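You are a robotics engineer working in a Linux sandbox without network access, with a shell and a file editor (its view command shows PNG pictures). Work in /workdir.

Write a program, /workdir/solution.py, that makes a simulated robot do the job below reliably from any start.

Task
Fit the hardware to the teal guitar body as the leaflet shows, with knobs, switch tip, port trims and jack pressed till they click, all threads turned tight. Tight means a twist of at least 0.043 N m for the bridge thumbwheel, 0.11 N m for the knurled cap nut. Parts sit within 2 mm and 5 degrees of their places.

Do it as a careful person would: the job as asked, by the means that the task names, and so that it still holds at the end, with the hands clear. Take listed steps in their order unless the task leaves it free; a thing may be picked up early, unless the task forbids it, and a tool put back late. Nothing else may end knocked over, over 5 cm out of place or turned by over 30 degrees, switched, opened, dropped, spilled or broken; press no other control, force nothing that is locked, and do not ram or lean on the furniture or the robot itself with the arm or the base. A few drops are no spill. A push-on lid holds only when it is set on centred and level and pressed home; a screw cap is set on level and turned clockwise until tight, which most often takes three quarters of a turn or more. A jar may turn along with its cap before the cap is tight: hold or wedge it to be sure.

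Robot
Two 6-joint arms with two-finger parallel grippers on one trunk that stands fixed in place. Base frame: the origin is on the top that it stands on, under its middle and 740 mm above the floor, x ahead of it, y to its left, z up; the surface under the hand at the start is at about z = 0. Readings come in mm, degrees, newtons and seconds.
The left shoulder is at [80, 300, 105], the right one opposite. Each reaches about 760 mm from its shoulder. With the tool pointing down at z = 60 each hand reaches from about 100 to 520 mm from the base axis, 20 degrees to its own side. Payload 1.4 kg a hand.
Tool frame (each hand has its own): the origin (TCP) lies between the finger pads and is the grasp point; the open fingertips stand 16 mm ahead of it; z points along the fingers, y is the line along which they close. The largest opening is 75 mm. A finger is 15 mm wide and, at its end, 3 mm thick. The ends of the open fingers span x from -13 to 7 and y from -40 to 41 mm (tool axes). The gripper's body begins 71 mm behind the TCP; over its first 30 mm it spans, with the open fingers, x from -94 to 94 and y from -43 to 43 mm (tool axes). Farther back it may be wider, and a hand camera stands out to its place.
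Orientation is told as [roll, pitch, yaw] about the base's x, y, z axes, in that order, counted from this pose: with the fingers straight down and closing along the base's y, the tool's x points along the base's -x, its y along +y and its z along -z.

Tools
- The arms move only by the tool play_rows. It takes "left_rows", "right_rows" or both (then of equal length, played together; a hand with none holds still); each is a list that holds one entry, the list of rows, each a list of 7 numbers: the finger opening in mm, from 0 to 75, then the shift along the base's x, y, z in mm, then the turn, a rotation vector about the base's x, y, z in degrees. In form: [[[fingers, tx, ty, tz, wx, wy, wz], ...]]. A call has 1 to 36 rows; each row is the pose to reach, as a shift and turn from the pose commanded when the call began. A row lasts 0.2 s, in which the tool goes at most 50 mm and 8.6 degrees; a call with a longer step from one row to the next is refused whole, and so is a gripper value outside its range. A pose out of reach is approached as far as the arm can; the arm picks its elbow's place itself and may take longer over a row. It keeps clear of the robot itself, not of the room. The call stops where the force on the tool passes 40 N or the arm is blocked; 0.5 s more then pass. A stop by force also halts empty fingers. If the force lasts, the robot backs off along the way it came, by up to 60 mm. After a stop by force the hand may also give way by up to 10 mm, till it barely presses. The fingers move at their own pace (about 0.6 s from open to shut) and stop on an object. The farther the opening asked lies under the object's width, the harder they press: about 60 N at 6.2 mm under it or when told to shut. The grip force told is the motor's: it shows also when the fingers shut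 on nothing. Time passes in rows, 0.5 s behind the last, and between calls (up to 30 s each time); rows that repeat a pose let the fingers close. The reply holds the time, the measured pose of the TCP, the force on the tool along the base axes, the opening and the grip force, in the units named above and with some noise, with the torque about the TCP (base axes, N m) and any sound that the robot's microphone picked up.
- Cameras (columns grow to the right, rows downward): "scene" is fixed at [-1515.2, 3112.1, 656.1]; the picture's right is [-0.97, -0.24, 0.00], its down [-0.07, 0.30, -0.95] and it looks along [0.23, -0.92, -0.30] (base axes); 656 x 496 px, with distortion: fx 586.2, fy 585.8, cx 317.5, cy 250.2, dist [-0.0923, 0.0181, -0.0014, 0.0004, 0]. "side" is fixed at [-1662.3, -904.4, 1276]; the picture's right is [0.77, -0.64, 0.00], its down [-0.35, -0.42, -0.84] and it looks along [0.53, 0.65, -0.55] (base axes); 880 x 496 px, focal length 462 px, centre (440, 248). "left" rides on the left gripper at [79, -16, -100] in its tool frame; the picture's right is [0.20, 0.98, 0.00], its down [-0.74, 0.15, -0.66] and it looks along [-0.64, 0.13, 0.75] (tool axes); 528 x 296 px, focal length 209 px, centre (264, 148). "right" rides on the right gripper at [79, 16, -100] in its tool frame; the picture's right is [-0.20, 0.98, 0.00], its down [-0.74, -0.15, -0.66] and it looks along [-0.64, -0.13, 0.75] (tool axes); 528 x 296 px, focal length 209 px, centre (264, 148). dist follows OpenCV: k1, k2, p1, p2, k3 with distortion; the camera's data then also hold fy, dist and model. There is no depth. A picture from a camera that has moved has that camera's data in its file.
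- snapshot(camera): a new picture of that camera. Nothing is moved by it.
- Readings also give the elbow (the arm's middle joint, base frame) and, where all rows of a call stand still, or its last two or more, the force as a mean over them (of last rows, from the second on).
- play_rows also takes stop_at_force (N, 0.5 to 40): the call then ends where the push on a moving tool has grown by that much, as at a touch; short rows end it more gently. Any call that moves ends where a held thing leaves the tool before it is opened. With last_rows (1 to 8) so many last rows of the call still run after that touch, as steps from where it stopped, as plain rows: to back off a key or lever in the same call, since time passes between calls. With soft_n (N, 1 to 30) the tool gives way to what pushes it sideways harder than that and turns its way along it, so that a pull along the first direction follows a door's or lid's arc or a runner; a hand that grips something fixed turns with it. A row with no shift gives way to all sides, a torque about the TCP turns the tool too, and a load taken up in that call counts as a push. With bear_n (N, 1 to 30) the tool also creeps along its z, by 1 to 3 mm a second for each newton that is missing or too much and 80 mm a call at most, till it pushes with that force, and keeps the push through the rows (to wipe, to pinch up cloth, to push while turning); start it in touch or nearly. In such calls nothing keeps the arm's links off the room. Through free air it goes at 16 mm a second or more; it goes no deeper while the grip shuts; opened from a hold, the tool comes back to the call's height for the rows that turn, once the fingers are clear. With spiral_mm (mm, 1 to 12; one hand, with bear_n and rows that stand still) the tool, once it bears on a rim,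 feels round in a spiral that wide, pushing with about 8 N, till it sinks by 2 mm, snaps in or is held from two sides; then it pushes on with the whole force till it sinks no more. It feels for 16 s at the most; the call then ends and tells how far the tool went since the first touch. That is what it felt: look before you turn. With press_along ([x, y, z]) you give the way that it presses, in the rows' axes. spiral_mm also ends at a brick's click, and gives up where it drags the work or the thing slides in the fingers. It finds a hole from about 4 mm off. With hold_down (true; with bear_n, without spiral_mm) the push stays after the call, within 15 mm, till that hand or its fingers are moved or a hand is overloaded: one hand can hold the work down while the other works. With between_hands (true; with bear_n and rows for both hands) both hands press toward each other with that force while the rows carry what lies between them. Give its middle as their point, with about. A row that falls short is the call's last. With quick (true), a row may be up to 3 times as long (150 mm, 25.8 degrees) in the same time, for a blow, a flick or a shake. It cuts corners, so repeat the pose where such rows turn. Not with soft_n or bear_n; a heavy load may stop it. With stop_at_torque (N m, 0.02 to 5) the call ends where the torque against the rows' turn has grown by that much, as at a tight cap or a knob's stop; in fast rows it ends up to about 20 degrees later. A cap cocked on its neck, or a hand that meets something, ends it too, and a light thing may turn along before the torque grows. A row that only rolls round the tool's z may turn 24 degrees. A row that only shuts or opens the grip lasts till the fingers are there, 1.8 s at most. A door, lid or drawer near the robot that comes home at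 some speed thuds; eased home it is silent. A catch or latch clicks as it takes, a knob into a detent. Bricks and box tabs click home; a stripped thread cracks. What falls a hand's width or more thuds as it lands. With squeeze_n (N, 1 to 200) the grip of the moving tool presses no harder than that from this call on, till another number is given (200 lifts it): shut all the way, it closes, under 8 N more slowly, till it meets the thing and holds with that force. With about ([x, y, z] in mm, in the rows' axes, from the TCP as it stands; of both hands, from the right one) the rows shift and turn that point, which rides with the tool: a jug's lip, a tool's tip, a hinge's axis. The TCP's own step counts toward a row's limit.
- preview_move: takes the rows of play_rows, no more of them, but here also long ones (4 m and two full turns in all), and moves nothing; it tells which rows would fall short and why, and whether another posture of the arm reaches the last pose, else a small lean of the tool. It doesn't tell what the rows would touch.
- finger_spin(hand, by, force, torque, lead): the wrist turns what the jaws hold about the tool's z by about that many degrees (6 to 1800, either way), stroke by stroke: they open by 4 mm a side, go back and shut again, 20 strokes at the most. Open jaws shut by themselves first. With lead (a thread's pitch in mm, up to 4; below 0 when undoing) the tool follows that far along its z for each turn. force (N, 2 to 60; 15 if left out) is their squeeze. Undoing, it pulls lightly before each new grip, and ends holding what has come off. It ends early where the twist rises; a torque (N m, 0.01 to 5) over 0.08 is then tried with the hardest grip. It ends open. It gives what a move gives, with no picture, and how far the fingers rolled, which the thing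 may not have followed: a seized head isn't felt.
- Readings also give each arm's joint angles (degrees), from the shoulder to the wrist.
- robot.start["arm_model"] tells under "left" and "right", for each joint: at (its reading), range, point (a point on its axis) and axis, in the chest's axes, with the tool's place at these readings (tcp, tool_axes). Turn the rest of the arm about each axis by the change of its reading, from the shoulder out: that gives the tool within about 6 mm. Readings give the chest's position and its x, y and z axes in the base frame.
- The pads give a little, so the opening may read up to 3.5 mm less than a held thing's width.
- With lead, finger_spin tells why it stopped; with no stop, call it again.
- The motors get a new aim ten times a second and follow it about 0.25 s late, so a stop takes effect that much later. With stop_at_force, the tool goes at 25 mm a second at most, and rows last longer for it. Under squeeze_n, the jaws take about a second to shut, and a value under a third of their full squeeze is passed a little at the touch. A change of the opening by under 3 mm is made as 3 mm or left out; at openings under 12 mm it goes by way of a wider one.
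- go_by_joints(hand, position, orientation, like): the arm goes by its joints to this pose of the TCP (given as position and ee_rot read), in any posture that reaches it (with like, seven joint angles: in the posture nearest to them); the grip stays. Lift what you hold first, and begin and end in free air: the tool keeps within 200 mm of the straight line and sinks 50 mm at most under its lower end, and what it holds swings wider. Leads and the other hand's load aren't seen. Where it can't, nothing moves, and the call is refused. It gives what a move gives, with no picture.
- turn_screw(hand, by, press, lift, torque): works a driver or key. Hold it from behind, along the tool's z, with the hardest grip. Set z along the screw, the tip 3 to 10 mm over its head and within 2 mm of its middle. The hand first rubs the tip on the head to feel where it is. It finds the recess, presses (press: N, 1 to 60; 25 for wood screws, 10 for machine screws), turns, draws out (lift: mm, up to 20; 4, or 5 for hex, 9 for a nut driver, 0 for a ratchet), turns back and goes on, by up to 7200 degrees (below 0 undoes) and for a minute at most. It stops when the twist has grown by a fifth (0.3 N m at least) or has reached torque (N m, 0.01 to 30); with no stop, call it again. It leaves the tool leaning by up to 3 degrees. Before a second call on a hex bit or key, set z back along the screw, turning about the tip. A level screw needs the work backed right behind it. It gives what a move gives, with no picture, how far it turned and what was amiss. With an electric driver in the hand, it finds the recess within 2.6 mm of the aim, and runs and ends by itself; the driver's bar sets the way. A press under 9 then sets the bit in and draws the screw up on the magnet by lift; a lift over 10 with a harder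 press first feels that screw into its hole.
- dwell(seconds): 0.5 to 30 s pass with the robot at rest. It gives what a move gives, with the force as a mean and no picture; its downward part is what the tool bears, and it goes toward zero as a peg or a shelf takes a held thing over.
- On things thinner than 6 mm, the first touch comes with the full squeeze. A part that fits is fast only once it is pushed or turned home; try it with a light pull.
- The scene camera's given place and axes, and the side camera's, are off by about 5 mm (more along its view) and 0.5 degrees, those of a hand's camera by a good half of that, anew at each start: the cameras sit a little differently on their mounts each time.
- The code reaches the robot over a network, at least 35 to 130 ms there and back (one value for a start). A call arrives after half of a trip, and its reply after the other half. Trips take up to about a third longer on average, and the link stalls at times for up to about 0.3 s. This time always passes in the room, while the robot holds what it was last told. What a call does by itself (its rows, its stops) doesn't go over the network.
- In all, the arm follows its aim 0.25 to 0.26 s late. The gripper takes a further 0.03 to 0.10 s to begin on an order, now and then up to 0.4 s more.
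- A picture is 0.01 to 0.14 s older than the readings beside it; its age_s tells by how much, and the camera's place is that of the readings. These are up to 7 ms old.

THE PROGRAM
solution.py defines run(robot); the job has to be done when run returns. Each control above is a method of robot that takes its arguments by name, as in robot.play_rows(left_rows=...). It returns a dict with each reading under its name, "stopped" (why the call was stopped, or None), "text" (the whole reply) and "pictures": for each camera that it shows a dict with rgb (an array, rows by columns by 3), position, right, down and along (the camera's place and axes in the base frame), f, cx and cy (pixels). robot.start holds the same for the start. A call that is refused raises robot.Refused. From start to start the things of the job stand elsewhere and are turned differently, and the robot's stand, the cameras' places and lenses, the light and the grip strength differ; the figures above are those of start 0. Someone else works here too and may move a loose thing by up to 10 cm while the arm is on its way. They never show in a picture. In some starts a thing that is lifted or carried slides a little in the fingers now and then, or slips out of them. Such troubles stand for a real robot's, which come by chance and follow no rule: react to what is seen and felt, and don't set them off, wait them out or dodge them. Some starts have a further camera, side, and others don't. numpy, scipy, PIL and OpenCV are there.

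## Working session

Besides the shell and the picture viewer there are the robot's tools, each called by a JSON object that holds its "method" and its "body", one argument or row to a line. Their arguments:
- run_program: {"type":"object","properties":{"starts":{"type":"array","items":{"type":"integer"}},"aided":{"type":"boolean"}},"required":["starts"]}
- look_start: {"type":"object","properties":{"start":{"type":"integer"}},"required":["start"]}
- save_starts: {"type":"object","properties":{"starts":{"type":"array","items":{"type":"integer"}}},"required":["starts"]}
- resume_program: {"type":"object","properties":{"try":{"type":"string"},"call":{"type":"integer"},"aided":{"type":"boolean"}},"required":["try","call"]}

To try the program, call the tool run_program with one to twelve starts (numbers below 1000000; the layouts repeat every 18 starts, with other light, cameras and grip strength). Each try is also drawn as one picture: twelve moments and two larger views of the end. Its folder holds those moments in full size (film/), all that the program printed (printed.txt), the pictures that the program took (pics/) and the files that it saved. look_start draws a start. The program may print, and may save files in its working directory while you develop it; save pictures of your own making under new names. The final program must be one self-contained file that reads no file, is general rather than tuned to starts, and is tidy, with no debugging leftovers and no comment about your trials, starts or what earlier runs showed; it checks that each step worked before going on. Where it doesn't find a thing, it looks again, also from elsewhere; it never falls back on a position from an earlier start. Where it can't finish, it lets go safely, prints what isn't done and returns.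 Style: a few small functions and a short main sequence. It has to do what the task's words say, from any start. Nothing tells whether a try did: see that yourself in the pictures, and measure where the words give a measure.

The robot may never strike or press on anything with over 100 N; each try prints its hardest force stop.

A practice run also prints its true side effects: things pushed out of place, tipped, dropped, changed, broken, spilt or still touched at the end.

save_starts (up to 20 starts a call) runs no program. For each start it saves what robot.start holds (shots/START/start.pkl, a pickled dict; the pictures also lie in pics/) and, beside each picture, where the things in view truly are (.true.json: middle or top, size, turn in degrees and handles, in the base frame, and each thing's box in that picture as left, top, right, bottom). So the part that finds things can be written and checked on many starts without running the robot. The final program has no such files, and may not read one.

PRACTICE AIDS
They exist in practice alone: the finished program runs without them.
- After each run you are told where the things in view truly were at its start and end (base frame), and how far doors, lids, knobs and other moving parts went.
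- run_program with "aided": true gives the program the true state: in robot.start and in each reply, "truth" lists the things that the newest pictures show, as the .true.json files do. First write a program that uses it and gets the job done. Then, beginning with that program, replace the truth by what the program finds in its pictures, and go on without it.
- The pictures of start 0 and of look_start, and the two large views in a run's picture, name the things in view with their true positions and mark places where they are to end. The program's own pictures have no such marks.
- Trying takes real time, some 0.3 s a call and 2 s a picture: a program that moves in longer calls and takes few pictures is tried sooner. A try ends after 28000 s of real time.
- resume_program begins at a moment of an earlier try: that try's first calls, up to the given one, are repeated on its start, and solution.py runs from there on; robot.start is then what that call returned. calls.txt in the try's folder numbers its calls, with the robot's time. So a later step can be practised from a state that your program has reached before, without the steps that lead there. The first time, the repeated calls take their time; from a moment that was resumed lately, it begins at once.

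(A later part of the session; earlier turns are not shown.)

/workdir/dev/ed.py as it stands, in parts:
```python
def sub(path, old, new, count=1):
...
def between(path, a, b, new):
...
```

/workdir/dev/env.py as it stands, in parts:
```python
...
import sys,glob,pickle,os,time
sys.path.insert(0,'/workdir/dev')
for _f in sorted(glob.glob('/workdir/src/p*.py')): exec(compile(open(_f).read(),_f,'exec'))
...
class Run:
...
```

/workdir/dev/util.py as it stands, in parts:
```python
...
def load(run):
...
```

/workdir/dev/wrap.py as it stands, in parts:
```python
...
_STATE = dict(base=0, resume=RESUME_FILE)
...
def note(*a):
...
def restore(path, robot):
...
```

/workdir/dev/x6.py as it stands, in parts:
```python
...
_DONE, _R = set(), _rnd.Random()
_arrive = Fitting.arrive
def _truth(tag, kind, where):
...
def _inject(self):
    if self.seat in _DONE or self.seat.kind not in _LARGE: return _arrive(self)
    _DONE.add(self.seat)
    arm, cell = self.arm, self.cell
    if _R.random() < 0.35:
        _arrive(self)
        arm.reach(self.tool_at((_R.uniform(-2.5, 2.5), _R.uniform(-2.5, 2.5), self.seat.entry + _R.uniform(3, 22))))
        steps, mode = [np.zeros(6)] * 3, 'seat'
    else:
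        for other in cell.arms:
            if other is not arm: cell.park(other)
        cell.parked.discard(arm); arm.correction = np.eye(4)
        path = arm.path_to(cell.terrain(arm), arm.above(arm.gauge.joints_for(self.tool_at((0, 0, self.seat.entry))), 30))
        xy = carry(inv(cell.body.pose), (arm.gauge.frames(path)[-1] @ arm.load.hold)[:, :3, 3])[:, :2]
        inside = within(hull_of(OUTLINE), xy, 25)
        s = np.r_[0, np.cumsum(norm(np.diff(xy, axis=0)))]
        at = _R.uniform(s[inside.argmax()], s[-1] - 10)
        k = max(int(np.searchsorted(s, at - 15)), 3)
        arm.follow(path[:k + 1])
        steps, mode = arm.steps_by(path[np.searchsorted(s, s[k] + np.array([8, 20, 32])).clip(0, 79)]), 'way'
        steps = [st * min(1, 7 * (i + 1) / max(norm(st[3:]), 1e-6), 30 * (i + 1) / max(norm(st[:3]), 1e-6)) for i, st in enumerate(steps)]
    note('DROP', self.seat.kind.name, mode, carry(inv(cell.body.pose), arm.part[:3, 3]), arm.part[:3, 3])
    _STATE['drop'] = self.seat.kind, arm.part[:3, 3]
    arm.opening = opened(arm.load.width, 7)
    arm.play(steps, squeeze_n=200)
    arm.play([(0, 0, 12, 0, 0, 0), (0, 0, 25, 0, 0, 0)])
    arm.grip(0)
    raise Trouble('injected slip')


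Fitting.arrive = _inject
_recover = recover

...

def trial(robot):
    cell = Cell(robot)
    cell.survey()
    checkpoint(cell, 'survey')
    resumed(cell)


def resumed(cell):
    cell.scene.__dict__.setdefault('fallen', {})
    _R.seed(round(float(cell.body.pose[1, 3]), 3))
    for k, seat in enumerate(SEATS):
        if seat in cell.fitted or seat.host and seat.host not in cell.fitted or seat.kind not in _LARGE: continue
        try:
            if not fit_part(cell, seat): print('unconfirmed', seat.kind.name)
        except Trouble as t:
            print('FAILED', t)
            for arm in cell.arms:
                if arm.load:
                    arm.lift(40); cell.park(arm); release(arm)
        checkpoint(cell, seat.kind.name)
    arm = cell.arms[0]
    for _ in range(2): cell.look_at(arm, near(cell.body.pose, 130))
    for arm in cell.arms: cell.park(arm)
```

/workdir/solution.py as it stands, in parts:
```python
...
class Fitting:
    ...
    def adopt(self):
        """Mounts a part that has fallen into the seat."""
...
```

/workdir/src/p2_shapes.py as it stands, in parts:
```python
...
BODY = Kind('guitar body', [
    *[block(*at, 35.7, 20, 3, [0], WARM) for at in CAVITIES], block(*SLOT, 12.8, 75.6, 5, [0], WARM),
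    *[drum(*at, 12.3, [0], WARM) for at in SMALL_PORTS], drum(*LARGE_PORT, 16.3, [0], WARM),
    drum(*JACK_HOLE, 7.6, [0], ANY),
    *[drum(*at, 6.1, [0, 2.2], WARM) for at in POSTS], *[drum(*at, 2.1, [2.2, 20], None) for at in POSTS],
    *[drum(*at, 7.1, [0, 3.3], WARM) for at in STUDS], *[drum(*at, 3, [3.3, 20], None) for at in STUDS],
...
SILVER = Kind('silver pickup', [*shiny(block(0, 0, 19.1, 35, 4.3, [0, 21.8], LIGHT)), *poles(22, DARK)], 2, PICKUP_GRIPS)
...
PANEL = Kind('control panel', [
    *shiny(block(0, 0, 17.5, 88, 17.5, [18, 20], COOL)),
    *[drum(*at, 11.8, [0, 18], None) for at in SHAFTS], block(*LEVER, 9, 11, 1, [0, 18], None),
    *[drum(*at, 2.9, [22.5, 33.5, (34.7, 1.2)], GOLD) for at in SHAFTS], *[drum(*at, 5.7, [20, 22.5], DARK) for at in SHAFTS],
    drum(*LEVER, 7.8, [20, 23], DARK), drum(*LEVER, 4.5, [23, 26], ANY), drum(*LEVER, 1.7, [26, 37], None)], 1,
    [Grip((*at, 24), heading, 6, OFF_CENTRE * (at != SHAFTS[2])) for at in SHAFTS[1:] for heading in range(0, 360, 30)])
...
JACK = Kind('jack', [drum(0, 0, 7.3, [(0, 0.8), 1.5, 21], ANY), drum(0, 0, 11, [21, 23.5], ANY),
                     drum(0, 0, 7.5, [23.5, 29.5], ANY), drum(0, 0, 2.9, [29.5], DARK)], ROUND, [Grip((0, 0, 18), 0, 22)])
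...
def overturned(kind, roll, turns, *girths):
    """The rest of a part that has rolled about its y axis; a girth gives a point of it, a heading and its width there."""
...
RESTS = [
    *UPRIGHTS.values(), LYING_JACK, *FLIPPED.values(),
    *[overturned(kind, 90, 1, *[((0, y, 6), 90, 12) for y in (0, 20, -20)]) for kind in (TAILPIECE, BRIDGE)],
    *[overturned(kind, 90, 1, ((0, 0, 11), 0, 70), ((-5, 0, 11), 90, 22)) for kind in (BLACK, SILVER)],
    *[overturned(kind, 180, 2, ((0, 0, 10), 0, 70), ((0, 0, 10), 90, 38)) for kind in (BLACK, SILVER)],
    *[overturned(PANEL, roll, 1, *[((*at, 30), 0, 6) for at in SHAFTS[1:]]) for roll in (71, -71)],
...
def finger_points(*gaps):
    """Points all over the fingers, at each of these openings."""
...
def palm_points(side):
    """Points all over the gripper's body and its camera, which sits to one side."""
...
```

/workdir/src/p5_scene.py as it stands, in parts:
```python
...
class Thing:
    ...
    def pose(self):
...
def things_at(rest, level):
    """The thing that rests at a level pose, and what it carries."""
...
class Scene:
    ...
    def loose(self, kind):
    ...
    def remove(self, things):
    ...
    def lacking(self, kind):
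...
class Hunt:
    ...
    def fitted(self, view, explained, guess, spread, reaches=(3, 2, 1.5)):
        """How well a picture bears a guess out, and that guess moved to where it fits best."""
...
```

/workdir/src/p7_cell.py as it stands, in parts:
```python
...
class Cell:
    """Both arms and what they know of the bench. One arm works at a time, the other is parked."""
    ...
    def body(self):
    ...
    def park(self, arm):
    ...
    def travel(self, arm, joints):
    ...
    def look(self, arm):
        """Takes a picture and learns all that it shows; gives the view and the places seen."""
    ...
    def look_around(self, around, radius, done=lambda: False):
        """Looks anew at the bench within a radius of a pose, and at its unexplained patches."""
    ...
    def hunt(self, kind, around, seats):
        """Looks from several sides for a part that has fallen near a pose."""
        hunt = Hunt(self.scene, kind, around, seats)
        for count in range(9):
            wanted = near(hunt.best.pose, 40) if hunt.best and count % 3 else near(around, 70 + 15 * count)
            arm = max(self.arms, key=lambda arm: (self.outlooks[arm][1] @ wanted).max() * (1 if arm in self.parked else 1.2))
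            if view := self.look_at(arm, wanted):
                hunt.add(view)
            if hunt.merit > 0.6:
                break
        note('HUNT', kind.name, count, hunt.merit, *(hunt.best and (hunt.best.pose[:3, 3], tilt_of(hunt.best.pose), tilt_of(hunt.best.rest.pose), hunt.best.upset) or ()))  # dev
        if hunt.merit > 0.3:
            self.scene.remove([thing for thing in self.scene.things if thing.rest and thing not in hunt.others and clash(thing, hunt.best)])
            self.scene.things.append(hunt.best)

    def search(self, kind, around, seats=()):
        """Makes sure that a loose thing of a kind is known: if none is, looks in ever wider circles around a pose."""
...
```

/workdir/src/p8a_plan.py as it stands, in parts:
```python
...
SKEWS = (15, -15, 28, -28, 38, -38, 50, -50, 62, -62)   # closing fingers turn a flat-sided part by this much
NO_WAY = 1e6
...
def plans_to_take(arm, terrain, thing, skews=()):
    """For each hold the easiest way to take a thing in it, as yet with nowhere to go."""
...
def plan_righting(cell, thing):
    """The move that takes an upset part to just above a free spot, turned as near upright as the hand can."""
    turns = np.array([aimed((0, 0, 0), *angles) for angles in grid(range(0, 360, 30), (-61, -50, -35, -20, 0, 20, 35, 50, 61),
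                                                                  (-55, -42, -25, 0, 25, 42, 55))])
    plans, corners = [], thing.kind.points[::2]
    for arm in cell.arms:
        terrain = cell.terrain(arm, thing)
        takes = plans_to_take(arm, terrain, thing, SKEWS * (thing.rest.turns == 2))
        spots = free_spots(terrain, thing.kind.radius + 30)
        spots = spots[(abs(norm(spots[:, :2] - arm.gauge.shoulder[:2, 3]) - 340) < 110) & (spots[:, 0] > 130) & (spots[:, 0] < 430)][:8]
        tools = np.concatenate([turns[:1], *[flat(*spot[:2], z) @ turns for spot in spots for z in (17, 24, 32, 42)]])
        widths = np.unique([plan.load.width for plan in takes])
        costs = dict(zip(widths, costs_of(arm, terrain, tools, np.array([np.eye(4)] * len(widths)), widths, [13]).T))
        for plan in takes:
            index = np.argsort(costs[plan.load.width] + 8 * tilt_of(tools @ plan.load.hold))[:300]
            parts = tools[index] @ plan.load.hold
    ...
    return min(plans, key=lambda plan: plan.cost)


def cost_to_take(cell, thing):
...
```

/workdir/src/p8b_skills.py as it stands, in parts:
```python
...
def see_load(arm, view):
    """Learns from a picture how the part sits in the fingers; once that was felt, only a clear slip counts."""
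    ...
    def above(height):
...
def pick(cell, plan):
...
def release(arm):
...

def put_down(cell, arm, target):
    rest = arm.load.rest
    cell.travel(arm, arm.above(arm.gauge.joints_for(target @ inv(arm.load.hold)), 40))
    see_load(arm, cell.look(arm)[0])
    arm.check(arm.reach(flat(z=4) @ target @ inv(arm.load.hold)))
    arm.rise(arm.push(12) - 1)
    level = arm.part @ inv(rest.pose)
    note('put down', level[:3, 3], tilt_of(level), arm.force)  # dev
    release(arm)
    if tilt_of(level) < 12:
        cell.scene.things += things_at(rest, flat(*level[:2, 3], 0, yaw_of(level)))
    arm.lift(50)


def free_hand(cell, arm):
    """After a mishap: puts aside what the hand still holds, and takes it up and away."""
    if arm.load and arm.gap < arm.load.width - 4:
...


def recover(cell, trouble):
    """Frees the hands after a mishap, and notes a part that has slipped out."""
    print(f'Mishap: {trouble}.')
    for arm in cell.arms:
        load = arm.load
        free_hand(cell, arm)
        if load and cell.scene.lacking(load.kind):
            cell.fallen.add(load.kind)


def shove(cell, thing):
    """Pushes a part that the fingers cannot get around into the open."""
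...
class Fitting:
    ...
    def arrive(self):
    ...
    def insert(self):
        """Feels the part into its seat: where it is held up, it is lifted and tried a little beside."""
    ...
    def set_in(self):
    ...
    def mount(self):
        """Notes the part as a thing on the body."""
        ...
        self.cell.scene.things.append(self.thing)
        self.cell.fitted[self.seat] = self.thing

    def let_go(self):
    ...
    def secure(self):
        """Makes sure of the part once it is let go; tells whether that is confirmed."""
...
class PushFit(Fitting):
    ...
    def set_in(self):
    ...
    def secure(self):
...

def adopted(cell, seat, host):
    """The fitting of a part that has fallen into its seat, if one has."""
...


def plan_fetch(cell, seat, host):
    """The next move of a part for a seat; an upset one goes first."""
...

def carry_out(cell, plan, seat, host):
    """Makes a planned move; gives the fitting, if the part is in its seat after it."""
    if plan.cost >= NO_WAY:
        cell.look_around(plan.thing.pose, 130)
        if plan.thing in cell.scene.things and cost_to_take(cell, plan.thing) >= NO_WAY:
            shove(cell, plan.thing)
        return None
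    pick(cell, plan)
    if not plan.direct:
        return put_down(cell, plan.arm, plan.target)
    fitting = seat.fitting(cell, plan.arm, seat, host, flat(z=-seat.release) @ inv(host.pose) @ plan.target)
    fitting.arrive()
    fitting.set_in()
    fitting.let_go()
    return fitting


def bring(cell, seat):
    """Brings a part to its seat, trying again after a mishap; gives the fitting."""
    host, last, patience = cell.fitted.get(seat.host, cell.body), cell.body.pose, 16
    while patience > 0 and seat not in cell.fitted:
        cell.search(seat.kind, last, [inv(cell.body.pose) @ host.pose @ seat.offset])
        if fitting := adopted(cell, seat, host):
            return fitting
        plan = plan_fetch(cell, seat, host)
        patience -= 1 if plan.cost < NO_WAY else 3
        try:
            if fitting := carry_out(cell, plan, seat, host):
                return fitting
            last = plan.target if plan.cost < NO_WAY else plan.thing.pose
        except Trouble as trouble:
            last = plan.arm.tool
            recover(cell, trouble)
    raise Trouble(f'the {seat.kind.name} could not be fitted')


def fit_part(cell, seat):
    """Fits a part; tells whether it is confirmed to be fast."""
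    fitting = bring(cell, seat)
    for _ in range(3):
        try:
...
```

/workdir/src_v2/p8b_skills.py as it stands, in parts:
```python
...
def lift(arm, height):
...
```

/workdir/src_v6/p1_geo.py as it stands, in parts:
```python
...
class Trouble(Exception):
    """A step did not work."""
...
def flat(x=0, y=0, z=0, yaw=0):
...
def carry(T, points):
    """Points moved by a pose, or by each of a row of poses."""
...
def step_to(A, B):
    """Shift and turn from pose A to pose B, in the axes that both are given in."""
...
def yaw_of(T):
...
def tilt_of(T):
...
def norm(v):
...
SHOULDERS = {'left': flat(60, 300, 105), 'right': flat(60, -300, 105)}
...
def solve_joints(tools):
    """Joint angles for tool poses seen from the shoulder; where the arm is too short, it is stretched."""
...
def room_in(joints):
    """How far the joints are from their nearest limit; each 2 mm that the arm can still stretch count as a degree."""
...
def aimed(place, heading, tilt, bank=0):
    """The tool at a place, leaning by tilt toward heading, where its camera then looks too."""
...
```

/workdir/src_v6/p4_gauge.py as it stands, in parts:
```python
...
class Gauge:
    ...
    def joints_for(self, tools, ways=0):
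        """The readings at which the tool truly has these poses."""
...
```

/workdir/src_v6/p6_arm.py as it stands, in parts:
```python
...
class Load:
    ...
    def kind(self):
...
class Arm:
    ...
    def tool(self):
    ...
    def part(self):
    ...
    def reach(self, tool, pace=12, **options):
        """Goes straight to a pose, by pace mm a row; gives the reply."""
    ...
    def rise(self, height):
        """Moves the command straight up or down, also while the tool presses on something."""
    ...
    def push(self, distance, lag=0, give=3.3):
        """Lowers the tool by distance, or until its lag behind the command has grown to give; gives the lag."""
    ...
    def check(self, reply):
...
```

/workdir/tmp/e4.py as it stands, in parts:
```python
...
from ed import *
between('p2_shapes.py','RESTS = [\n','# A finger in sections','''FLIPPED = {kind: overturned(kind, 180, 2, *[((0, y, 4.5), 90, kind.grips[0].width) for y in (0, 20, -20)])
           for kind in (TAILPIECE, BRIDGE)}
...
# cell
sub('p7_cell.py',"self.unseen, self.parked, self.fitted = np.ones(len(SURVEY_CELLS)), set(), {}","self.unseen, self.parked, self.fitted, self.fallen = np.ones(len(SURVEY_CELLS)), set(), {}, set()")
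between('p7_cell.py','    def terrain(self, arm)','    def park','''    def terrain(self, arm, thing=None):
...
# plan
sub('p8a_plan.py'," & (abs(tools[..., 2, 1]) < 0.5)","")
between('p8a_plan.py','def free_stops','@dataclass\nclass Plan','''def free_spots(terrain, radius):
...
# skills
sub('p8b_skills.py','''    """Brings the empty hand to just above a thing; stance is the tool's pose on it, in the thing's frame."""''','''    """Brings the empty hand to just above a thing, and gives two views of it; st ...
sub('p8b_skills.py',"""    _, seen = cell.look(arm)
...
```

```bash
cd /workdir; cat > tmp/e5.py <<'EOF'
import sys; sys.path.insert(0,'/workdir/dev')
from ed import *
sub('p8b_skills.py',"self.cell.fitted[self.seat] = self.thing","self.cell.fitted[self.seat] = self")
between('p8b_skills.py','def adopted(','def plan_fetch','''def adopt(cell, seat, host):
    """Mounts a part that has fallen into its seat; tells whether there is one."""
    for thing in cell.scene.loose(seat.kind):
        miss = step_to(host.pose @ seat.offset, thing.pose)
        if norm(miss[:2]) < 3 and abs(miss[2]) < seat.inside + 2 and tilt_of(thing.pose) < 5:
            cell.scene.remove([thing])
            seat.fitting(cell, min(cell.arms, key=lambda arm: arm in cell.parked), seat, host, seat.offset).mount()
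    return seat in cell.fitted


''')
between('p8b_skills.py','def carry_out(','','''def carry_out(cell, plan, seat, host):
    """Makes a planned move; gives the pose near which the part then is."""
    if plan.cost >= NO_WAY:
        cell.look_around(plan.thing.pose, 130)
        if plan.thing in cell.scene.things and cost_to_take(cell, plan.thing) >= NO_WAY:
            shove(cell, plan.thing)
        return plan.thing.pose
    pick(cell, plan)
    if plan.direct:
        fitting = seat.fitting(cell, plan.arm, seat, host, flat(z=-seat.release) @ inv(host.pose) @ plan.target)
        fitting.arrive()
        fitting.set_in()
        fitting.let_go()
    else:
        put_down(cell, plan.arm, plan.target)
    return plan.target


def bring(cell, seat):
    """Brings a part to its seat, trying again after a mishap."""
    host, last, patience = cell.fitted[seat.host].thing if seat.host else cell.body, cell.body.pose, 16
    while seat not in cell.fitted:
        if patience <= 0:
            raise Trouble(f'the {seat.kind.name} could not be fitted')
        cell.search(seat.kind, last, [inv(cell.body.pose) @ host.pose @ seat.offset])
        if not adopt(cell, seat, host):
            plan = plan_fetch(cell, seat, host)
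            patience -= 1 if plan.cost < NO_WAY else 3
            try:
                last = carry_out(cell, plan, seat, host)
            except Trouble as trouble:
                last = plan.arm.tool
                recover(cell, trouble)


def fit_part(cell, seat):
    """Fits a part; tells whether it is confirmed to be fast."""
    bring(cell, seat)
    for _ in range(3):
        try:
            return cell.fitted[seat].secure()
        except Trouble as trouble:
            recover(cell, trouble)
    return False
''')
sub('p7_cell.py',"            self.scene.things.append(hunt.best)\n","            self.scene.things += [hunt.best] * self.scene.lacking(kind)\n")
sub('p8a_plan.py',"takes = plans_to_take(arm, terrain, thing, SKEWS * (thing.rest.turns == 2))","takes = plans_to_take(arm, terrain, thing)")
EOF
python3 tmp/e5.py; cat > dev/t73.py <<'EOF'
import sys; sys.path.insert(0,'/workdir/dev')
from env import *
R=Run('027_start73'); f=sorted(glob.glob(R.dir+'/ck*.pkl'))[0]
cell=restore(f,None); cell.parked=set()
b=cell.body.pose; print(b[:3,3])
for rest in RESTS:
    if not rest.look and rest.kind not in (SILVER,JACK,PANEL): continue
    for yaw,z in ((20,0),(100,38)):
        lv=flat(*(b[:2,3]+((-30,-30) if z else (0,300))),z,yaw)
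        th=things_at(rest,lv)[0]; th.upset=True
        keep=cell.scene.things; cell.scene.things=[t for t in keep if t.kind is BODY or norm(t.pose[:2,3]-lv[:2,3])>120]+[th]
        t0=time.time(); p=plan_righting(cell,th); tool=p.target@inv(p.load.hold)
        print('%-16s %3.0f z%d'%(rest.kind.name,tilt_of(rest.pose),z),p.arm.name,'cost %.0f'%p.cost,'w',round(p.load.width),'pick lean %.0f'%(180-tilt_of(th.pose@p.stance)),'put lean %.0f bank %.0f z %.0f'%(180-tilt_of(tool),np.degrees(np.arcsin(tool[2,1])),tool[2,3]),'tilt %.0f pitch %.0f drop %.0f'%(tilt_of(p.target),np.degrees(np.arcsin(p.target[2,1])),carry(p.target,rest.kind.points)[:,2].min()),'%.1fs'%(time.time()-t0))
        cell.scene.things=keep
EOF
python3 dev/t73.py
```

```text
[346.68 -89.23  37.93]
silver pickup      0 z0 left cost 8 w 38 pick lean 0 put lean 0 bank 0 z 32 tilt 0 pitch 0 drop 2 3.0s
silver pickup      0 z38 right cost 8 w 38 pick lean 0 put lean 0 bank 0 z 32 tilt 0 pitch 0 drop 2 2.6s
control panel      0 z0 left cost 8 w 6 pick lean 0 put lean 0 bank 0 z 42 tilt 0 pitch 0 drop 2 3.9s
control panel      0 z38 right cost 8 w 6 pick lean 0 put lean 0 bank 0 z 42 tilt 0 pitch 0 drop 2 4.1s
jack               0 z0 left cost 32 w 22 pick lean 0 put lean 0 bank 0 z 42 tilt 0 pitch 0 drop 8 1.2s
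jack               0 z38 right cost 32 w 22 pick lean 0 put lean 0 bank 0 z 42 tilt 0 pitch 0 drop 8 1.2s
jack              80 z0 left cost 225 w 22 pick lean 20 put lean 50 bank 0 z 32 tilt 10 pitch 0 drop 4 3.0s
jack              80 z38 left cost 131 w 22 pick lean 43 put lean 35 bank 0 z 32 tilt 3 pitch -0 drop 0 2.9s
tailpiece        180 z0 left cost 854 w 18 pick lean 47 put lean 50 bank 0 z 42 tilt 83 pitch -83 drop 3 1.9s
tailpiece        180 z38 right cost 826 w 18 pick lean 50 put lean 50 bank -0 z 42 tilt 80 pitch -80 drop 3 1.7s
bridge           180 z0 left cost 884 w 13 pick lean 47 put lean 50 bank 0 z 42 tilt 83 pitch -83 drop 11 1.8s
bridge           180 z38 right cost 855 w 13 pick lean 50 put lean 50 bank -0 z 42 tilt 80 pitch -80 drop 11 1.8s
tailpiece         90 z0 left cost 367 w 12 pick lean 10 put lean 55 bank 55 z 24 tilt 35 pitch -6 drop 1 1.8s
tailpiece         90 z38 right cost 371 w 12 pick lean 14 put lean 55 bank 55 z 24 tilt 35 pitch 8 drop 1 1.9s
bridge            90 z0 left cost 368 w 12 pick lean 14 put lean 55 bank 55 z 24 tilt 35 pitch 8 drop 0 1.9s
bridge            90 z38 right cost 368 w 12 pick lean 14 put lean 55 bank 55 z 24 tilt 35 pitch 8 drop 0 1.9s
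black pickup      90 z0 left cost 294 w 70 pick lean 20 put lean 50 bank 0 z 24 tilt 20 pitch 0 drop 1 2.6s
black pickup      90 z38 left cost 212 w 70 pick lean 43 put lean 35 bank 0 z 24 tilt 12 pitch -0 drop -0 2.7s
silver pickup     90 z0 left cost 294 w 70 pick lean 20 put lean 50 bank 0 z 24 tilt 20 pitch 0 drop 1 2.6s
silver pickup     90 z38 left cost 212 w 70 pick lean 43 put lean 35 bank 0 z 24 tilt 12 pitch -0 drop -0 2.6s
black pickup     180 z0 left cost 838 w 38 pick lean 43 put lean 50 bank -0 z 42 tilt 87 pitch -87 drop -1 2.8s
black pickup     180 z38 right cost 830 w 38 pick lean 43 put lean 50 bank -0 z 42 tilt 87 pitch -87 drop -1 2.7s
silver pickup    180 z0 left cost 840 w 38 pick lean 43 put lean 50 bank -0 z 42 tilt 87 pitch -87 drop -1 2.3s
silver pickup    180 z38 right cost 830 w 38 pick lean 43 put lean 50 bank -0 z 42 tilt 87 pitch -87 drop -1 2.4s
control panel     71 z0 left cost 135 w 6 pick lean 20 put lean 50 bank 0 z 42 tilt 1 pitch 0 drop 6 1.3s
control panel     71 z38 left cost 94 w 6 pick lean 34 put lean 35 bank -0 z 42 tilt 2 pitch -0 drop 3 1.4s
control panel     71 z0 left cost 94 w 6 pick lean 34 put lean 35 bank 0 z 42 tilt 2 pitch 0 drop 3 1.5s
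control panel     71 z38 right cost 87 w 6 pick lean 35 put lean 35 bank -0 z 42 tilt 1 pitch 0 drop 2 1.6s
large port trim   73 z0 left cost 171 w 39 pick lean 20 put lean 50 bank 0 z 24 tilt 3 pitch 0 drop 4 1.4s
large port trim   73 z38 left cost 91 w 39 pick lean 39 put lean 35 bank 0 z 24 tilt 1 pitch -0 drop 1 1.2s
small port trim   73 z0 left cost 174 w 31 pick lean 20 put lean 50 bank 0 z 24 tilt 3 pitch 0 drop 4 1.5s
small port trim   73 z38 left cost 94 w 31 pick lean 39 put lean 35 bank 0 z 24 tilt 1 pitch -0 drop 1 1.7s
large port trim  180 z0 left cost 891 w 33 pick lean 41 put lean 50 bank 0 z 32 tilt 89 pitch 0 drop 5 1.6s
large port trim  180 z38 right cost 839 w 33 pick lean 54 put lean 50 bank -0 z 42 tilt 76 pitch -0 drop 18 1.5s
small port trim  180 z0 left cost 888 w 25 pick lean 41 put lean 50 bank 0 z 24 tilt 89 pitch 0 drop 1 1.6s
small port trim  180 z38 right cost 854 w 25 pick lean 54 put lean 50 bank 0 z 42 tilt 76 pitch 0 drop 21 1.5s
```

```bash
cd /workdir; cat > tmp/e6.py <<'EOF'
import sys; sys.path.insert(0,'/workdir/dev')
from ed import *
sub('p2_shapes.py',"overturned(kind, 180, 2, ((0, 0, 10), 0, 70), ((0, 0, 10), 90, 38))","overturned(kind, 180, 2, ((0, 0, 10), 0, 70))")
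sub('p8a_plan.py',"for z in (17, 24, 32, 42)","for z in (17, 24, 32, 42, 54)")
sub('p8a_plan.py',"(-61, -50, -35, -20, 0, 20, 35, 50, 61)","(-61, -50, -35, -20, 0, 20, 35, 45, 55, 61)")
EOF
python3 tmp/e6.py; python3 dev/t73.py | grep 180; python3 - <<'EOF'
import sys; sys.path.insert(0,'/workdir/dev')
from env import *
for t in (40,47,50,54,58,61,-41,-50,-61):
    print(t,[ (z,r,round(float(room_in(solve_joints(inv(SHOULDERS['left'])@aimed((60+r,300,z),0,t))))))for z in (20,54) for r in (250,350,450,550)], carry(aimed((0,0,0),0,t),palm_points(-16))[:,2].min().round(), carry(aimed((0,0,0),0,t),finger_points(20))[:,2].min().round())
EOF
```

```text
tailpiece        180 z0 left cost 790 w 18 pick lean 47 put lean 61 bank 0 z 54 tilt 72 pitch -72 drop -1 2.1s
tailpiece        180 z38 right cost 726 w 18 pick lean 54 put lean 61 bank 0 z 54 tilt 65 pitch -65 drop 0 2.0s
bridge           180 z0 left cost 819 w 13 pick lean 47 put lean 61 bank 0 z 54 tilt 72 pitch -72 drop 6 2.1s
bridge           180 z38 right cost 753 w 13 pick lean 54 put lean 61 bank 0 z 54 tilt 65 pitch -65 drop 7 1.7s
black pickup     180 z0 left cost 890 w 70 pick lean 47 put lean 50 bank 0 z 42 tilt 83 pitch -0 drop 15 2.1s
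black pickup     180 z38 right cost 871 w 70 pick lean 41 put lean 58 bank 28 z 42 tilt 86 pitch 28 drop 3 1.9s
silver pickup    180 z0 left cost 892 w 70 pick lean 47 put lean 50 bank 0 z 42 tilt 83 pitch 0 drop 14 1.9s
silver pickup    180 z38 right cost 878 w 70 pick lean 41 put lean 58 bank 28 z 42 tilt 86 pitch 28 drop 4 1.9s
large port trim  180 z0 right cost 901 w 33 pick lean 47 put lean 50 bank 0 z 42 tilt 83 pitch 0 drop 16 1.9s
large port trim  180 z38 right cost 839 w 33 pick lean 54 put lean 50 bank -0 z 42 tilt 76 pitch -0 drop 18 2.0s
small port trim  180 z0 right cost 917 w 25 pick lean 47 put lean 50 bank 0 z 42 tilt 83 pitch 0 drop 20 2.0s
small port trim  180 z38 right cost 854 w 25 pick lean 54 put lean 50 bank 0 z 42 tilt 76 pitch 0 drop 21 2.3s
40 [(20, 250, 19), (20, 350, 38), (20, 450, 62), (20, 550, 43), (54, 250, 26), (54, 350, 43), (54, 450, 66), (54, 550, 38)] 3.0 -16.0
47 [(20, 250, 12), (20, 350, 30), (20, 450, 54), (20, 550, 58), (54, 250, 19), (54, 350, 35), (54, 450, 58), (54, 550, 52)] -13.0 -15.0
50 [(20, 250, 10), (20, 350, 27), (20, 450, 50), (20, 550, 64), (54, 250, 16), (54, 350, 32), (54, 450, 54), (54, 550, 58)] -20.0 -15.0
54 [(20, 250, 6), (20, 350, 23), (20, 450, 46), (20, 550, 71), (54, 250, 13), (54, 350, 28), (54, 450, 50), (54, 550, 66)] -31.0 -14.0
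58 [(20, 250, 2), (20, 350, 19), (20, 450, 42), (20, 550, 69), (54, 250, 9), (54, 350, 24), (54, 450, 45), (54, 550, 72)] -41.0 -13.0
61 [(20, 250, -1), (20, 350, 17), (20, 450, 39), (20, 550, 66), (54, 250, 6), (54, 350, 21), (54, 450, 42), (54, 550, 69)] -49.0 -13.0
-41 [(20, 250, -3), (20, 350, -37), (20, 450, -35), (20, 550, -35), (54, 250, -9), (54, 350, -40), (54, 450, -39), (54, 550, -37)] -13.0 -16.0
-50 [(20, 250, -11), (20, 350, -42), (20, 450, -41), (20, 550, -41), (54, 250, -17), (54, 350, -46), (54, 450, -44), (54, 550, -44)] -30.0 -18.0
-61 [(20, 250, -21), (20, 350, -49), (20, 450, -49), (20, 550, -49), (54, 250, -26), (54, 350, -52), (54, 450, -52), (54, 550, -51)] -51.0 -34.0
```

```bash
cd /workdir; cat > tmp/e7.py <<'EOF'
import sys; sys.path.insert(0,'/workdir/dev')
from ed import *
between('p8b_skills.py','def put_down','def free_hand','''def put_down(cell, arm, target):
    """Puts the held part on the bench; where it is not to lie level there, it is let topple from just above."""
    rest = arm.load.rest
    cell.travel(arm, arm.above(arm.gauge.joints_for(target @ inv(arm.load.hold)), 40))
    see_load(arm, cell.look(arm)[0])
    arm.check(arm.reach(flat(z=4) @ target @ inv(arm.load.hold)))
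    if tilt_of(target @ inv(rest.pose)) < 12:
        arm.rise(arm.push(14) - 1)
        level = arm.part @ inv(rest.pose)
        cell.scene.things += things_at(rest, flat(*level[:2, 3], 0, yaw_of(level)))
    note('put down', arm.part[:3, 3], tilt_of(arm.part), arm.force)  # dev
    release(arm)
    arm.lift(50)


''')
s=open('/workdir/dev/x6.py').read()
i=s.index('_recover = recover'); j=s.index('def trial')
s=s[:i]+'''_hunt = Cell.hunt


def _hunted(self, kind, around, seats):
    _hunt(self, kind, around, seats)
    _truth('after', kind, around[:3, 3])


Cell.hunt = _hunted


'''+s[j:]
s=s.replace("    cell.scene.__dict__.setdefault('fallen', {})\n","")
s=s.replace("""    if _R.random() < 0.35:
        _arrive(self)""","""    luck = _R.random()
    if luck > 0.85:
        arm.rise(-_R.uniform(0, 25))
        steps, mode = [np.zeros(6)] * 3, 'lift'
    elif luck < 0.3:
        _arrive(self)""")
s=s.replace("""            for arm in cell.arms:
                if arm.load:
                    arm.lift(40); cell.park(arm); release(arm)
""","""            for arm in cell.arms:
                if arm.load:
                    arm.lift(40); cell.park(arm); release(arm)
            _STATE['fails'] = _STATE.get('fails', 0) + 1
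            if _STATE['fails'] == 3: break
""")
open('/workdir/dev/x6.py','w').write(s)
EOF
python3 tmp/e7.py; cat > dev/drops.py <<'EOF'
import sys,glob,re
for dd in sorted(d for p in sys.argv[1:] for d in glob.glob(f'/workdir/runs/{p}*')):
    L=open(dd+'/log.txt').read().split('\n'); out=None
    for l in L:
        w=l.split()
        if len(w)<2: continue
        m=re.match(r'(\d+) DROP (.*) (seat|way|lift) ',l)
        if m and out is None: out=[dd[-2:],m[1],m[2][:9],m[3]]; c=int(m[1])
        if out is None: continue
        if w[1]=='HUNT':
            m=re.search(r' (\d) (\S+)(?: \[.* (\S+)\] (\S+) (\S+) (\w+))?$',l); out.append('H%s m%s'%(m[1],m[2])+(' z%.0f t%.0f/%.0f'%(float(m[3]),float(m[4]),float(m[5])) if m[3] else ''))
        if w[1]=='TRUTH': out.append('T'+','.join('%s/%s'%x for x in re.findall(r'\(\(\S+ \S+ (\S+)\) (\S+)',l))+';')
        if w[1]=='RELIEF': out.append('rel'+w[-1])
        if w[1]=='put': out.append('put')
        if w[1]=='SHOVE': out.append('shove')
        if w[1]=='PRINT' and 'injected' not in l: out.append('<'+re.sub(r'the |Mishap: |'+out[2].split()[0]+r'( \w+ trim| pickup| ring| panel)? ?','',l.split('PRINT ')[1])[:24]+'>')
        if w[1] in('CHECKPOINT','END'): print(' '.join(out)[:420],'|',int(w[0])-c); out=None
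EOF
python3 build.py dev dev/x6.py
```

```text
2591 lines 128460 bytes
```

{"method": "run_program", "body": {
  "starts": [74,77,78,80],
  "aided": true
}}

```text
start 74: the program ran to its end; ended at 1566 s after 1077 calls; force stops 0; side effects: none; picture: runs/028_start74/film.png
truly, at the start (base frame, mm): open black pickup middle [283.0, -317.0, 12.0], turned 170.0 degrees; covered silver pickup middle [503.0, -266.0, 12.0], turned 168.0 degrees; pickup ring middle [152.0, -230.0, 4.0], turned 96.0 degrees; pickup ring middle [330.0, -474.0, 4.0], turned -129.0 degrees; gold bridge middle [124.0, 168.0, 6.0], turned -122.0 degrees; silver tailpiece middle [383.0, 272.0, 6.0], turned 90.0 degrees; control panel middle [565.0, 328.0, 18.0], turned -21.0 degrees; black knob middle [445.0, 533.0, 9.0], turned 73.0 degrees; black knob middle [459.0, 231.0, 9.0], turned -156.0 degrees; black knob middle [387.0, 498.0, 9.0], turned 96.0 degrees; bridge thumbwheel middle [359.0, -374.0, 23.0], turned -86.0 degrees; knurled cap nut middle [439.0, -368.0, 27.0], turned -86.0 degrees; bridge thumbwheel middle [399.0, -371.0, 23.0], turned -86.0 degrees; knurled cap nut middle [479.0, -365.0, 27.0], turned -86.0 degrees; amber switch tip middle [519.0, -362.0, 29.0], turned -86.0 degrees; jack socket middle [246.0, -416.0, 10.0], turned 71.0 degrees
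truly, at the end (base frame, mm): open black pickup middle [352.0, 12.0, 40.0], turned 89.0 degrees; covered silver pickup middle [351.0, -72.0, 40.0], turned -90.0 degrees; pickup ring middle [352.0, -71.0, 42.0], turned 90.0 degrees; pickup ring middle [351.0, 12.0, 42.0], turned -92.0 degrees; gold bridge middle [352.0, 57.0, 46.0], turned 90.0 degrees; silver tailpiece middle [352.0, 112.0, 47.0], turned 90.0 degrees; control panel middle [257.0, 60.0, 39.0], turned -90.0 degrees; black knob middle [445.0, 533.0, 9.0], turned 73.0 degrees; black knob middle [459.0, 231.0, 9.0], turned -156.0 degrees; black knob middle [387.0, 498.0, 9.0], turned 96.0 degrees; knurled cap nut middle [479.0, -365.0, 27.0], turned -86.0 degrees; amber switch tip middle [519.0, -362.0, 29.0], turned -86.0 degrees; jack socket middle [215.0, 75.0, 31.0], turned -74.0 degrees; small port trim middle [468.0, 77.0, 34.0], turned 139.0 degrees; large port trim middle [460.0, 38.0, 34.0], turned 136.0 degrees; small port trim middle [445.0, -6.0, 34.0], turned 145.0 degrees

start 77: the program ran to its end; ended at 2664 s after 1987 calls; force stops 1, the hardest at 41 N; side effects: hw pickup neck on the floor; picture: runs/028_start77/film.png
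truly, at the start (base frame, mm): open black pickup middle [646.0, -126.0, 12.0], turned 42.0 degrees; covered silver pickup middle [129.0, -44.0, 12.0], turned 44.0 degrees; pickup ring middle [311.0, -80.0, 4.0], turned -32.0 degrees; pickup ring middle [435.0, -126.0, 4.0], turned -126.0 degrees; gold bridge middle [553.0, 472.0, 6.0], turned -92.0 degrees; silver tailpiece middle [547.0, 641.0, 6.0], turned 76.0 degrees; control panel middle [405.0, 458.0, 18.0], turned -5.0 degrees; black knob middle [482.0, 528.0, 9.0], turned -166.0 degrees; amber switch tip middle [367.0, -236.0, 29.0], turned -91.0 degrees; jack socket middle [448.0, -316.0, 10.0], turned -32.0 degrees; large port trim middle [161.0, 551.0, 8.0], turned 29.0 degrees; teal guitar body middle [358.0, 201.0, 29.0], turned -90.0 degrees; peg board middle [307.0, -234.0, 13.0], turned -91.0 degrees; lid middle [615.0, -350.0, 88.0], turned -90.0 degrees; biscuit tin middle [615.0, -350.0, 43.0], turned -90.0 degrees; hardware leaflet middle [639.0, 200.0, 133.0], turned -91.0 degrees
truly, at the end (base frame, mm): open black pickup middle [352.0, 212.0, 40.0], turned -90.0 degrees; covered silver pickup middle [120.0, -363.0, -721.0], turned 15.0 degrees; pickup ring middle [353.0, 213.0, 42.0], turned 90.0 degrees; gold bridge middle [271.0, 310.0, 53.0], turned 0.0 degrees; silver tailpiece middle [352.0, 312.0, 47.0], turned 90.0 degrees; control panel middle [182.0, -38.0, 18.0], turned -73.0 degrees; black knob middle [333.0, 630.0, 9.0], turned -38.0 degrees; black knob middle [237.0, 530.0, 9.0], turned -109.0 degrees; black knob middle [486.0, 530.0, 9.0], turned -167.0 degrees; small port trim middle [276.0, 593.0, 8.0], turned 166.0 degrees; large port trim middle [161.0, 551.0, 8.0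], turned 29.0 degrees; small port trim middle [341.0, 700.0, 8.0], turned 105.0 degrees
FAILED no silver pickup was found
FAILED the bridge could not be fitted
FAILED the control panel could not be fitted

start 78: the program ran to its end; ended at 2317 s after 1345 calls; force stops 0; side effects: none; picture: runs/028_start78/film.png
truly, at the start (base frame, mm): open black pickup middle [442.0, 55.0, 12.0], turned -175.0 degrees; covered silver pickup middle [103.0, -54.0, 12.0], turned -79.0 degrees; pickup ring middle [60.0, 140.0, 4.0], turned -89.0 degrees; pickup ring middle [234.0, -210.0, 4.0], turned 50.0 degrees; gold bridge middle [374.0, 675.0, 6.0], turned 3.0 degrees; silver tailpiece middle [445.0, 562.0, 6.0], turned -52.0 degrees; control panel middle [558.0, 806.0, 18.0], turned -11.0 degrees; black knob middle [303.0, 531.0, 9.0], turned -42.0 degrees; black knob middle [339.0, 595.0, 9.0], turned 16.0 degrees; amber switch tip middle [451.0, -42.0, 29.0], turned -93.0 degrees; jack socket middle [561.0, -6.0, 10.0], turned 159.0 degrees; large port trim middle [244.0, 749.0, 8.0], turned 170.0 degrees; small port trim middle [484.0, 640.0, 8.0], turned 129.0 degrees; teal guitar body middle [358.0, 301.0, 29.0], turned -90.0 degrees; lid middle [615.0, -250.0, 88.0], turned -90.0 degrees; hardware leaflet middle [644.0, 300.0, 133.0], turned -90.0 degrees
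truly, at the end (base frame, mm): open black pickup middle [351.0, 312.0, 40.0], turned -90.0 degrees; covered silver pickup middle [352.0, 229.0, 40.0], turned -90.0 degrees; pickup ring middle [352.0, 228.0, 42.0], turned 90.0 degrees; pickup ring middle [351.0, 312.0, 42.0], turned 90.0 degrees; gold bridge middle [352.0, 357.0, 46.0], turned -90.0 degrees; silver tailpiece middle [9.0, 647.0, 6.0], turned -165.0 degrees; control panel middle [256.0, 360.0, 39.0], turned -90.0 degrees; black knob middle [303.0, 531.0, 9.0], turned -42.0 degrees; black knob middle [339.0, 595.0, 9.0], turned 16.0 degrees; black knob middle [433.0, 780.0, 9.0], turned 6.0 degrees; jack socket middle [332.0, 186.0, 38.0], turned 109.0 degrees; small port trim middle [445.0, 294.0, 34.0], turned 70.0 degrees; large port trim middle [460.0, 338.0, 34.0], turned 94.0 degrees; small port trim middle [468.0, 377.0, 34.0], turned 58.0 degrees
FAILED no tailpiece was found
FAILED no jack was found

start 80: the program ran to its end; ended at 1418 s after 937 calls; force stops 0; side effects: none; picture: runs/028_start80/film.png
truly, at the start (base frame, mm): open black pickup middle [78.0, -455.0, 12.0], turned -148.0 degrees; covered silver pickup middle [257.0, -608.0, 12.0], turned -97.0 degrees; pickup ring middle [325.0, -809.0, 4.0], turned -132.0 degrees; pickup ring middle [450.0, -547.0, 4.0], turned 44.0 degrees; gold bridge middle [352.0, 235.0, 6.0], turned 102.0 degrees; silver tailpiece middle [525.0, 113.0, 6.0], turned 89.0 degrees; control panel middle [436.0, -79.0, 18.0], turned -1.0 degrees; black knob middle [513.0, 50.0, 9.0], turned -42.0 degrees; black knob middle [477.0, 166.0, 9.0], turned 2.0 degrees; jack socket middle [551.0, -669.0, 10.0], turned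 150.0 degrees; large port trim middle [419.0, 66.0, 8.0], turned 164.0 degrees; teal guitar body middle [358.0, -299.0, 29.0], turned -90.0 degrees; hardware leaflet middle [642.0, -187.0, 133.0], turned -91.0 degrees; peg board middle [367.0, -693.0, 13.0], turned -86.0 degrees
truly, at the end (base frame, mm): open black pickup middle [352.0, -288.0, 40.0], turned -91.0 degrees; covered silver pickup middle [351.0, -371.0, 40.0], turned -90.0 degrees; pickup ring middle [351.0, -371.0, 42.0], turned -90.0 degrees; pickup ring middle [352.0, -288.0, 42.0], turned 90.0 degrees; gold bridge middle [352.0, -243.0, 46.0], turned -90.0 degrees; silver tailpiece middle [352.0, -188.0, 47.0], turned 90.0 degrees; control panel middle [257.0, -240.0, 39.0], turned -90.0 degrees; black knob middle [72.0, -46.0, 9.0], turned 5.0 degrees; black knob middle [308.0, -36.0, 9.0], turned -113.0 degrees; jack socket middle [215.0, -225.0, 31.0], turned 127.0 degrees; small port trim middle [445.0, -306.0, 34.0], turned -99.0 degrees; large port trim middle [460.0, -262.0, 34.0], turned 8.0 degrees; small port trim middle [468.0, -223.0, 34.0], turned 16.0 degrees; peg board middle [367.0, -693.0, 13.0], turned -86.0 degrees
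```

```bash
cd /workdir; python3 dev/drops.py 028
```

```text
74 90 black pic way H2 m0.70 z38 t0/0 T50.0/0; put | 62
74 160 silver pi way H8 m0.59 z19 t90/90 T19.0/90; put H1 m0.66 z0 t0/0 T12.0/0; | 78
74 246 pickup ri way H2 m0.79 z47 t18/0 T49.0/19; put | 73
74 349 pickup ri seat H3 m0.62 z38 t0/0 T42.0/0,42.0/0; | 12
74 374 tailpiece seat H2 m0.77 z50 t180/180 T47.0/0; rel0.91 <lies other way up.> | 16
74 398 bridge way H2 m0.63 z50 t180/180 T44.0/139; rel0.10 put H2 m0.88 z0 t0/0 T6.00/0; rel1.24 | 67
74 473 control p way H8 m0.53 z21 t18/0 T40.0/17; put | 83
74 571 jack seat H2 m0.68 z42 t73/80 T46.0/72; put H2 m0.79 z-0 t0/0 T15.0/0; | 92
74 672 large por lift H1 m0.61 z0 t0/0 T8.00/0; | 156
74 836 small por lift H8 m0.55 z11 t73/73 T14.0/73,8.00/0; put H2 m0.88 z-0 t0/0 T8.00/0; | 104
74 948 small por way H2 m0.69 z38 t0/0 T34.0/0,46.0/0; put | 123
77 130 black pic seat H2 m0.75 z32 t7/0 T45.0/8; put | 72
77 236 silver pi seat H3 m0.77 z58 t163/180 T45.0/18; put H2 m0.90 z22 t180/180 T12.0/0; put H2 m0.84 z22 t180/180 T12.0/180; put H2 m0.90 z22 t180/180 T12.0/180; put H8 m0.08 z22 t180/180 T-571.0/47; H8 m0.10 z22 t180/180 <FAILED no was found> | 245
77 490 pickup ri lift H2 m0.91 z0 t0/0 T4.00/0; | 51
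77 571 tailpiece lift H2 m0.85 z0 t0/0 T6.00/0; rel1.56 | 57
77 641 bridge seat H2 m0.64 z44 t90/90 T45.0/90; shove H8 m0.56 z40 t20/0 T45.0/90; <left arm fell short.> <left arm fell short.> <left arm fell short.> <left arm fell short.> <left arm fell short.> <left arm fell short.> <left arm fell short.> <left arm fell short.> <left arm fell short.> <left arm fell short.> <left arm fell short.> <left arm fell short.> <FAILED could not be fitt> | 54
77 706 control p way H8 m0.64 z29 t24/0 T47.0/24; put <left arm was stopped: st> put <guitar body is not where> put <left hand is held up.> put <is gone.> <did not go in.> put <is gone.> H3 m0.63 z9 t9/0 T28.0/8; put <did not go in.> put <is gone.> <did not go in.> put <is gone.> <did not go in.> put <is gone.> <did not go in.> put <FAILED could not be fitt> | 1281
78 84 black pic seat H2 m0.77 z30 t8/0 T45.0/9; put | 68
78 163 silver pi seat H1 m0.71 z33 t8/0 T45.0/9; put | 63
78 236 pickup ri way H2 m0.77 z46 t19/0 T49.0/18; put | 66
78 316 pickup ri seat H2 m0.82 z51 t16/0 T54.0/16,42.0/0; put | 67
78 391 tailpiece way H3 m0.60 z12 t169/180 T9.00/90; <is gone.> H8 m0.60 z13 t162/180 T9.00/90; <is not where it was.> H8 m0.54 z9 t90/90 T9.00/90; rel0.70 put H2 m0.90 z0 t0/0 T6.00/180; rel0.04 <lies other way up.> rel0.03 put H8 m0.07 z12 t180/180 T99.0/149; H8 m0.15 z9 t90/90 T102.0/160; <FAILED no was found> | 233
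78 634 bridge way H3 m0.64 z38 t0/0 T44.0/0; rel0.79 put rel1.06 | 69
78 735 control p seat H8 m0.56 z30 t29/0 T48.0/32; put | 81
78 849 jack way H8 m0.21 z48 t92/80 T38.0/146; H8 m0.19 z45 t80/80 T38.0/146; <FAILED no was found> | 183
78 1041 large por way H2 m0.75 z38 t0/0 T46.0/0; put | 86
78 1142 small por way H2 m0.79 z38 t0/0 T46.0/0; put | 86
78 1254 small por way H2 m0.70 z38 t0/0 T46.0/0; put | 86
80 115 black pic seat H1 m0.69 z29 t0/0 T40.0/0; | 8
80 134 silver pi way H2 m0.91 z38 t0/0 T50.0/0; put | 68
80 214 pickup ri seat H1 m0.64 z39 t0/0 T42.0/0; | 8
80 250 pickup ri way H1 m0.66 z38 t0/0 T42.0/0; put | 66
80 359 tailpiece seat H3 m0.63 z42 t1/0 T47.0/0; | 12
80 403 bridge way H2 m0.63 z38 t0/0 T44.0/0; rel1.17 put rel0.95 | 61
80 472 control p way H6 m0.63 z-0 t0/0 T18.0/0; | 62
80 562 jack way H7 m0.61 z7 t80/80 T10.0/80; put | 100
80 672 large por way H2 m0.85 z-0 t0/0 T8.00/0; | 72
80 755 small por way H2 m0.76 z38 t0/0 T46.0/0; put | 89
80 855 small por lift H2 m0.85 z-0 t0/0 T8.00/0; | 73
```

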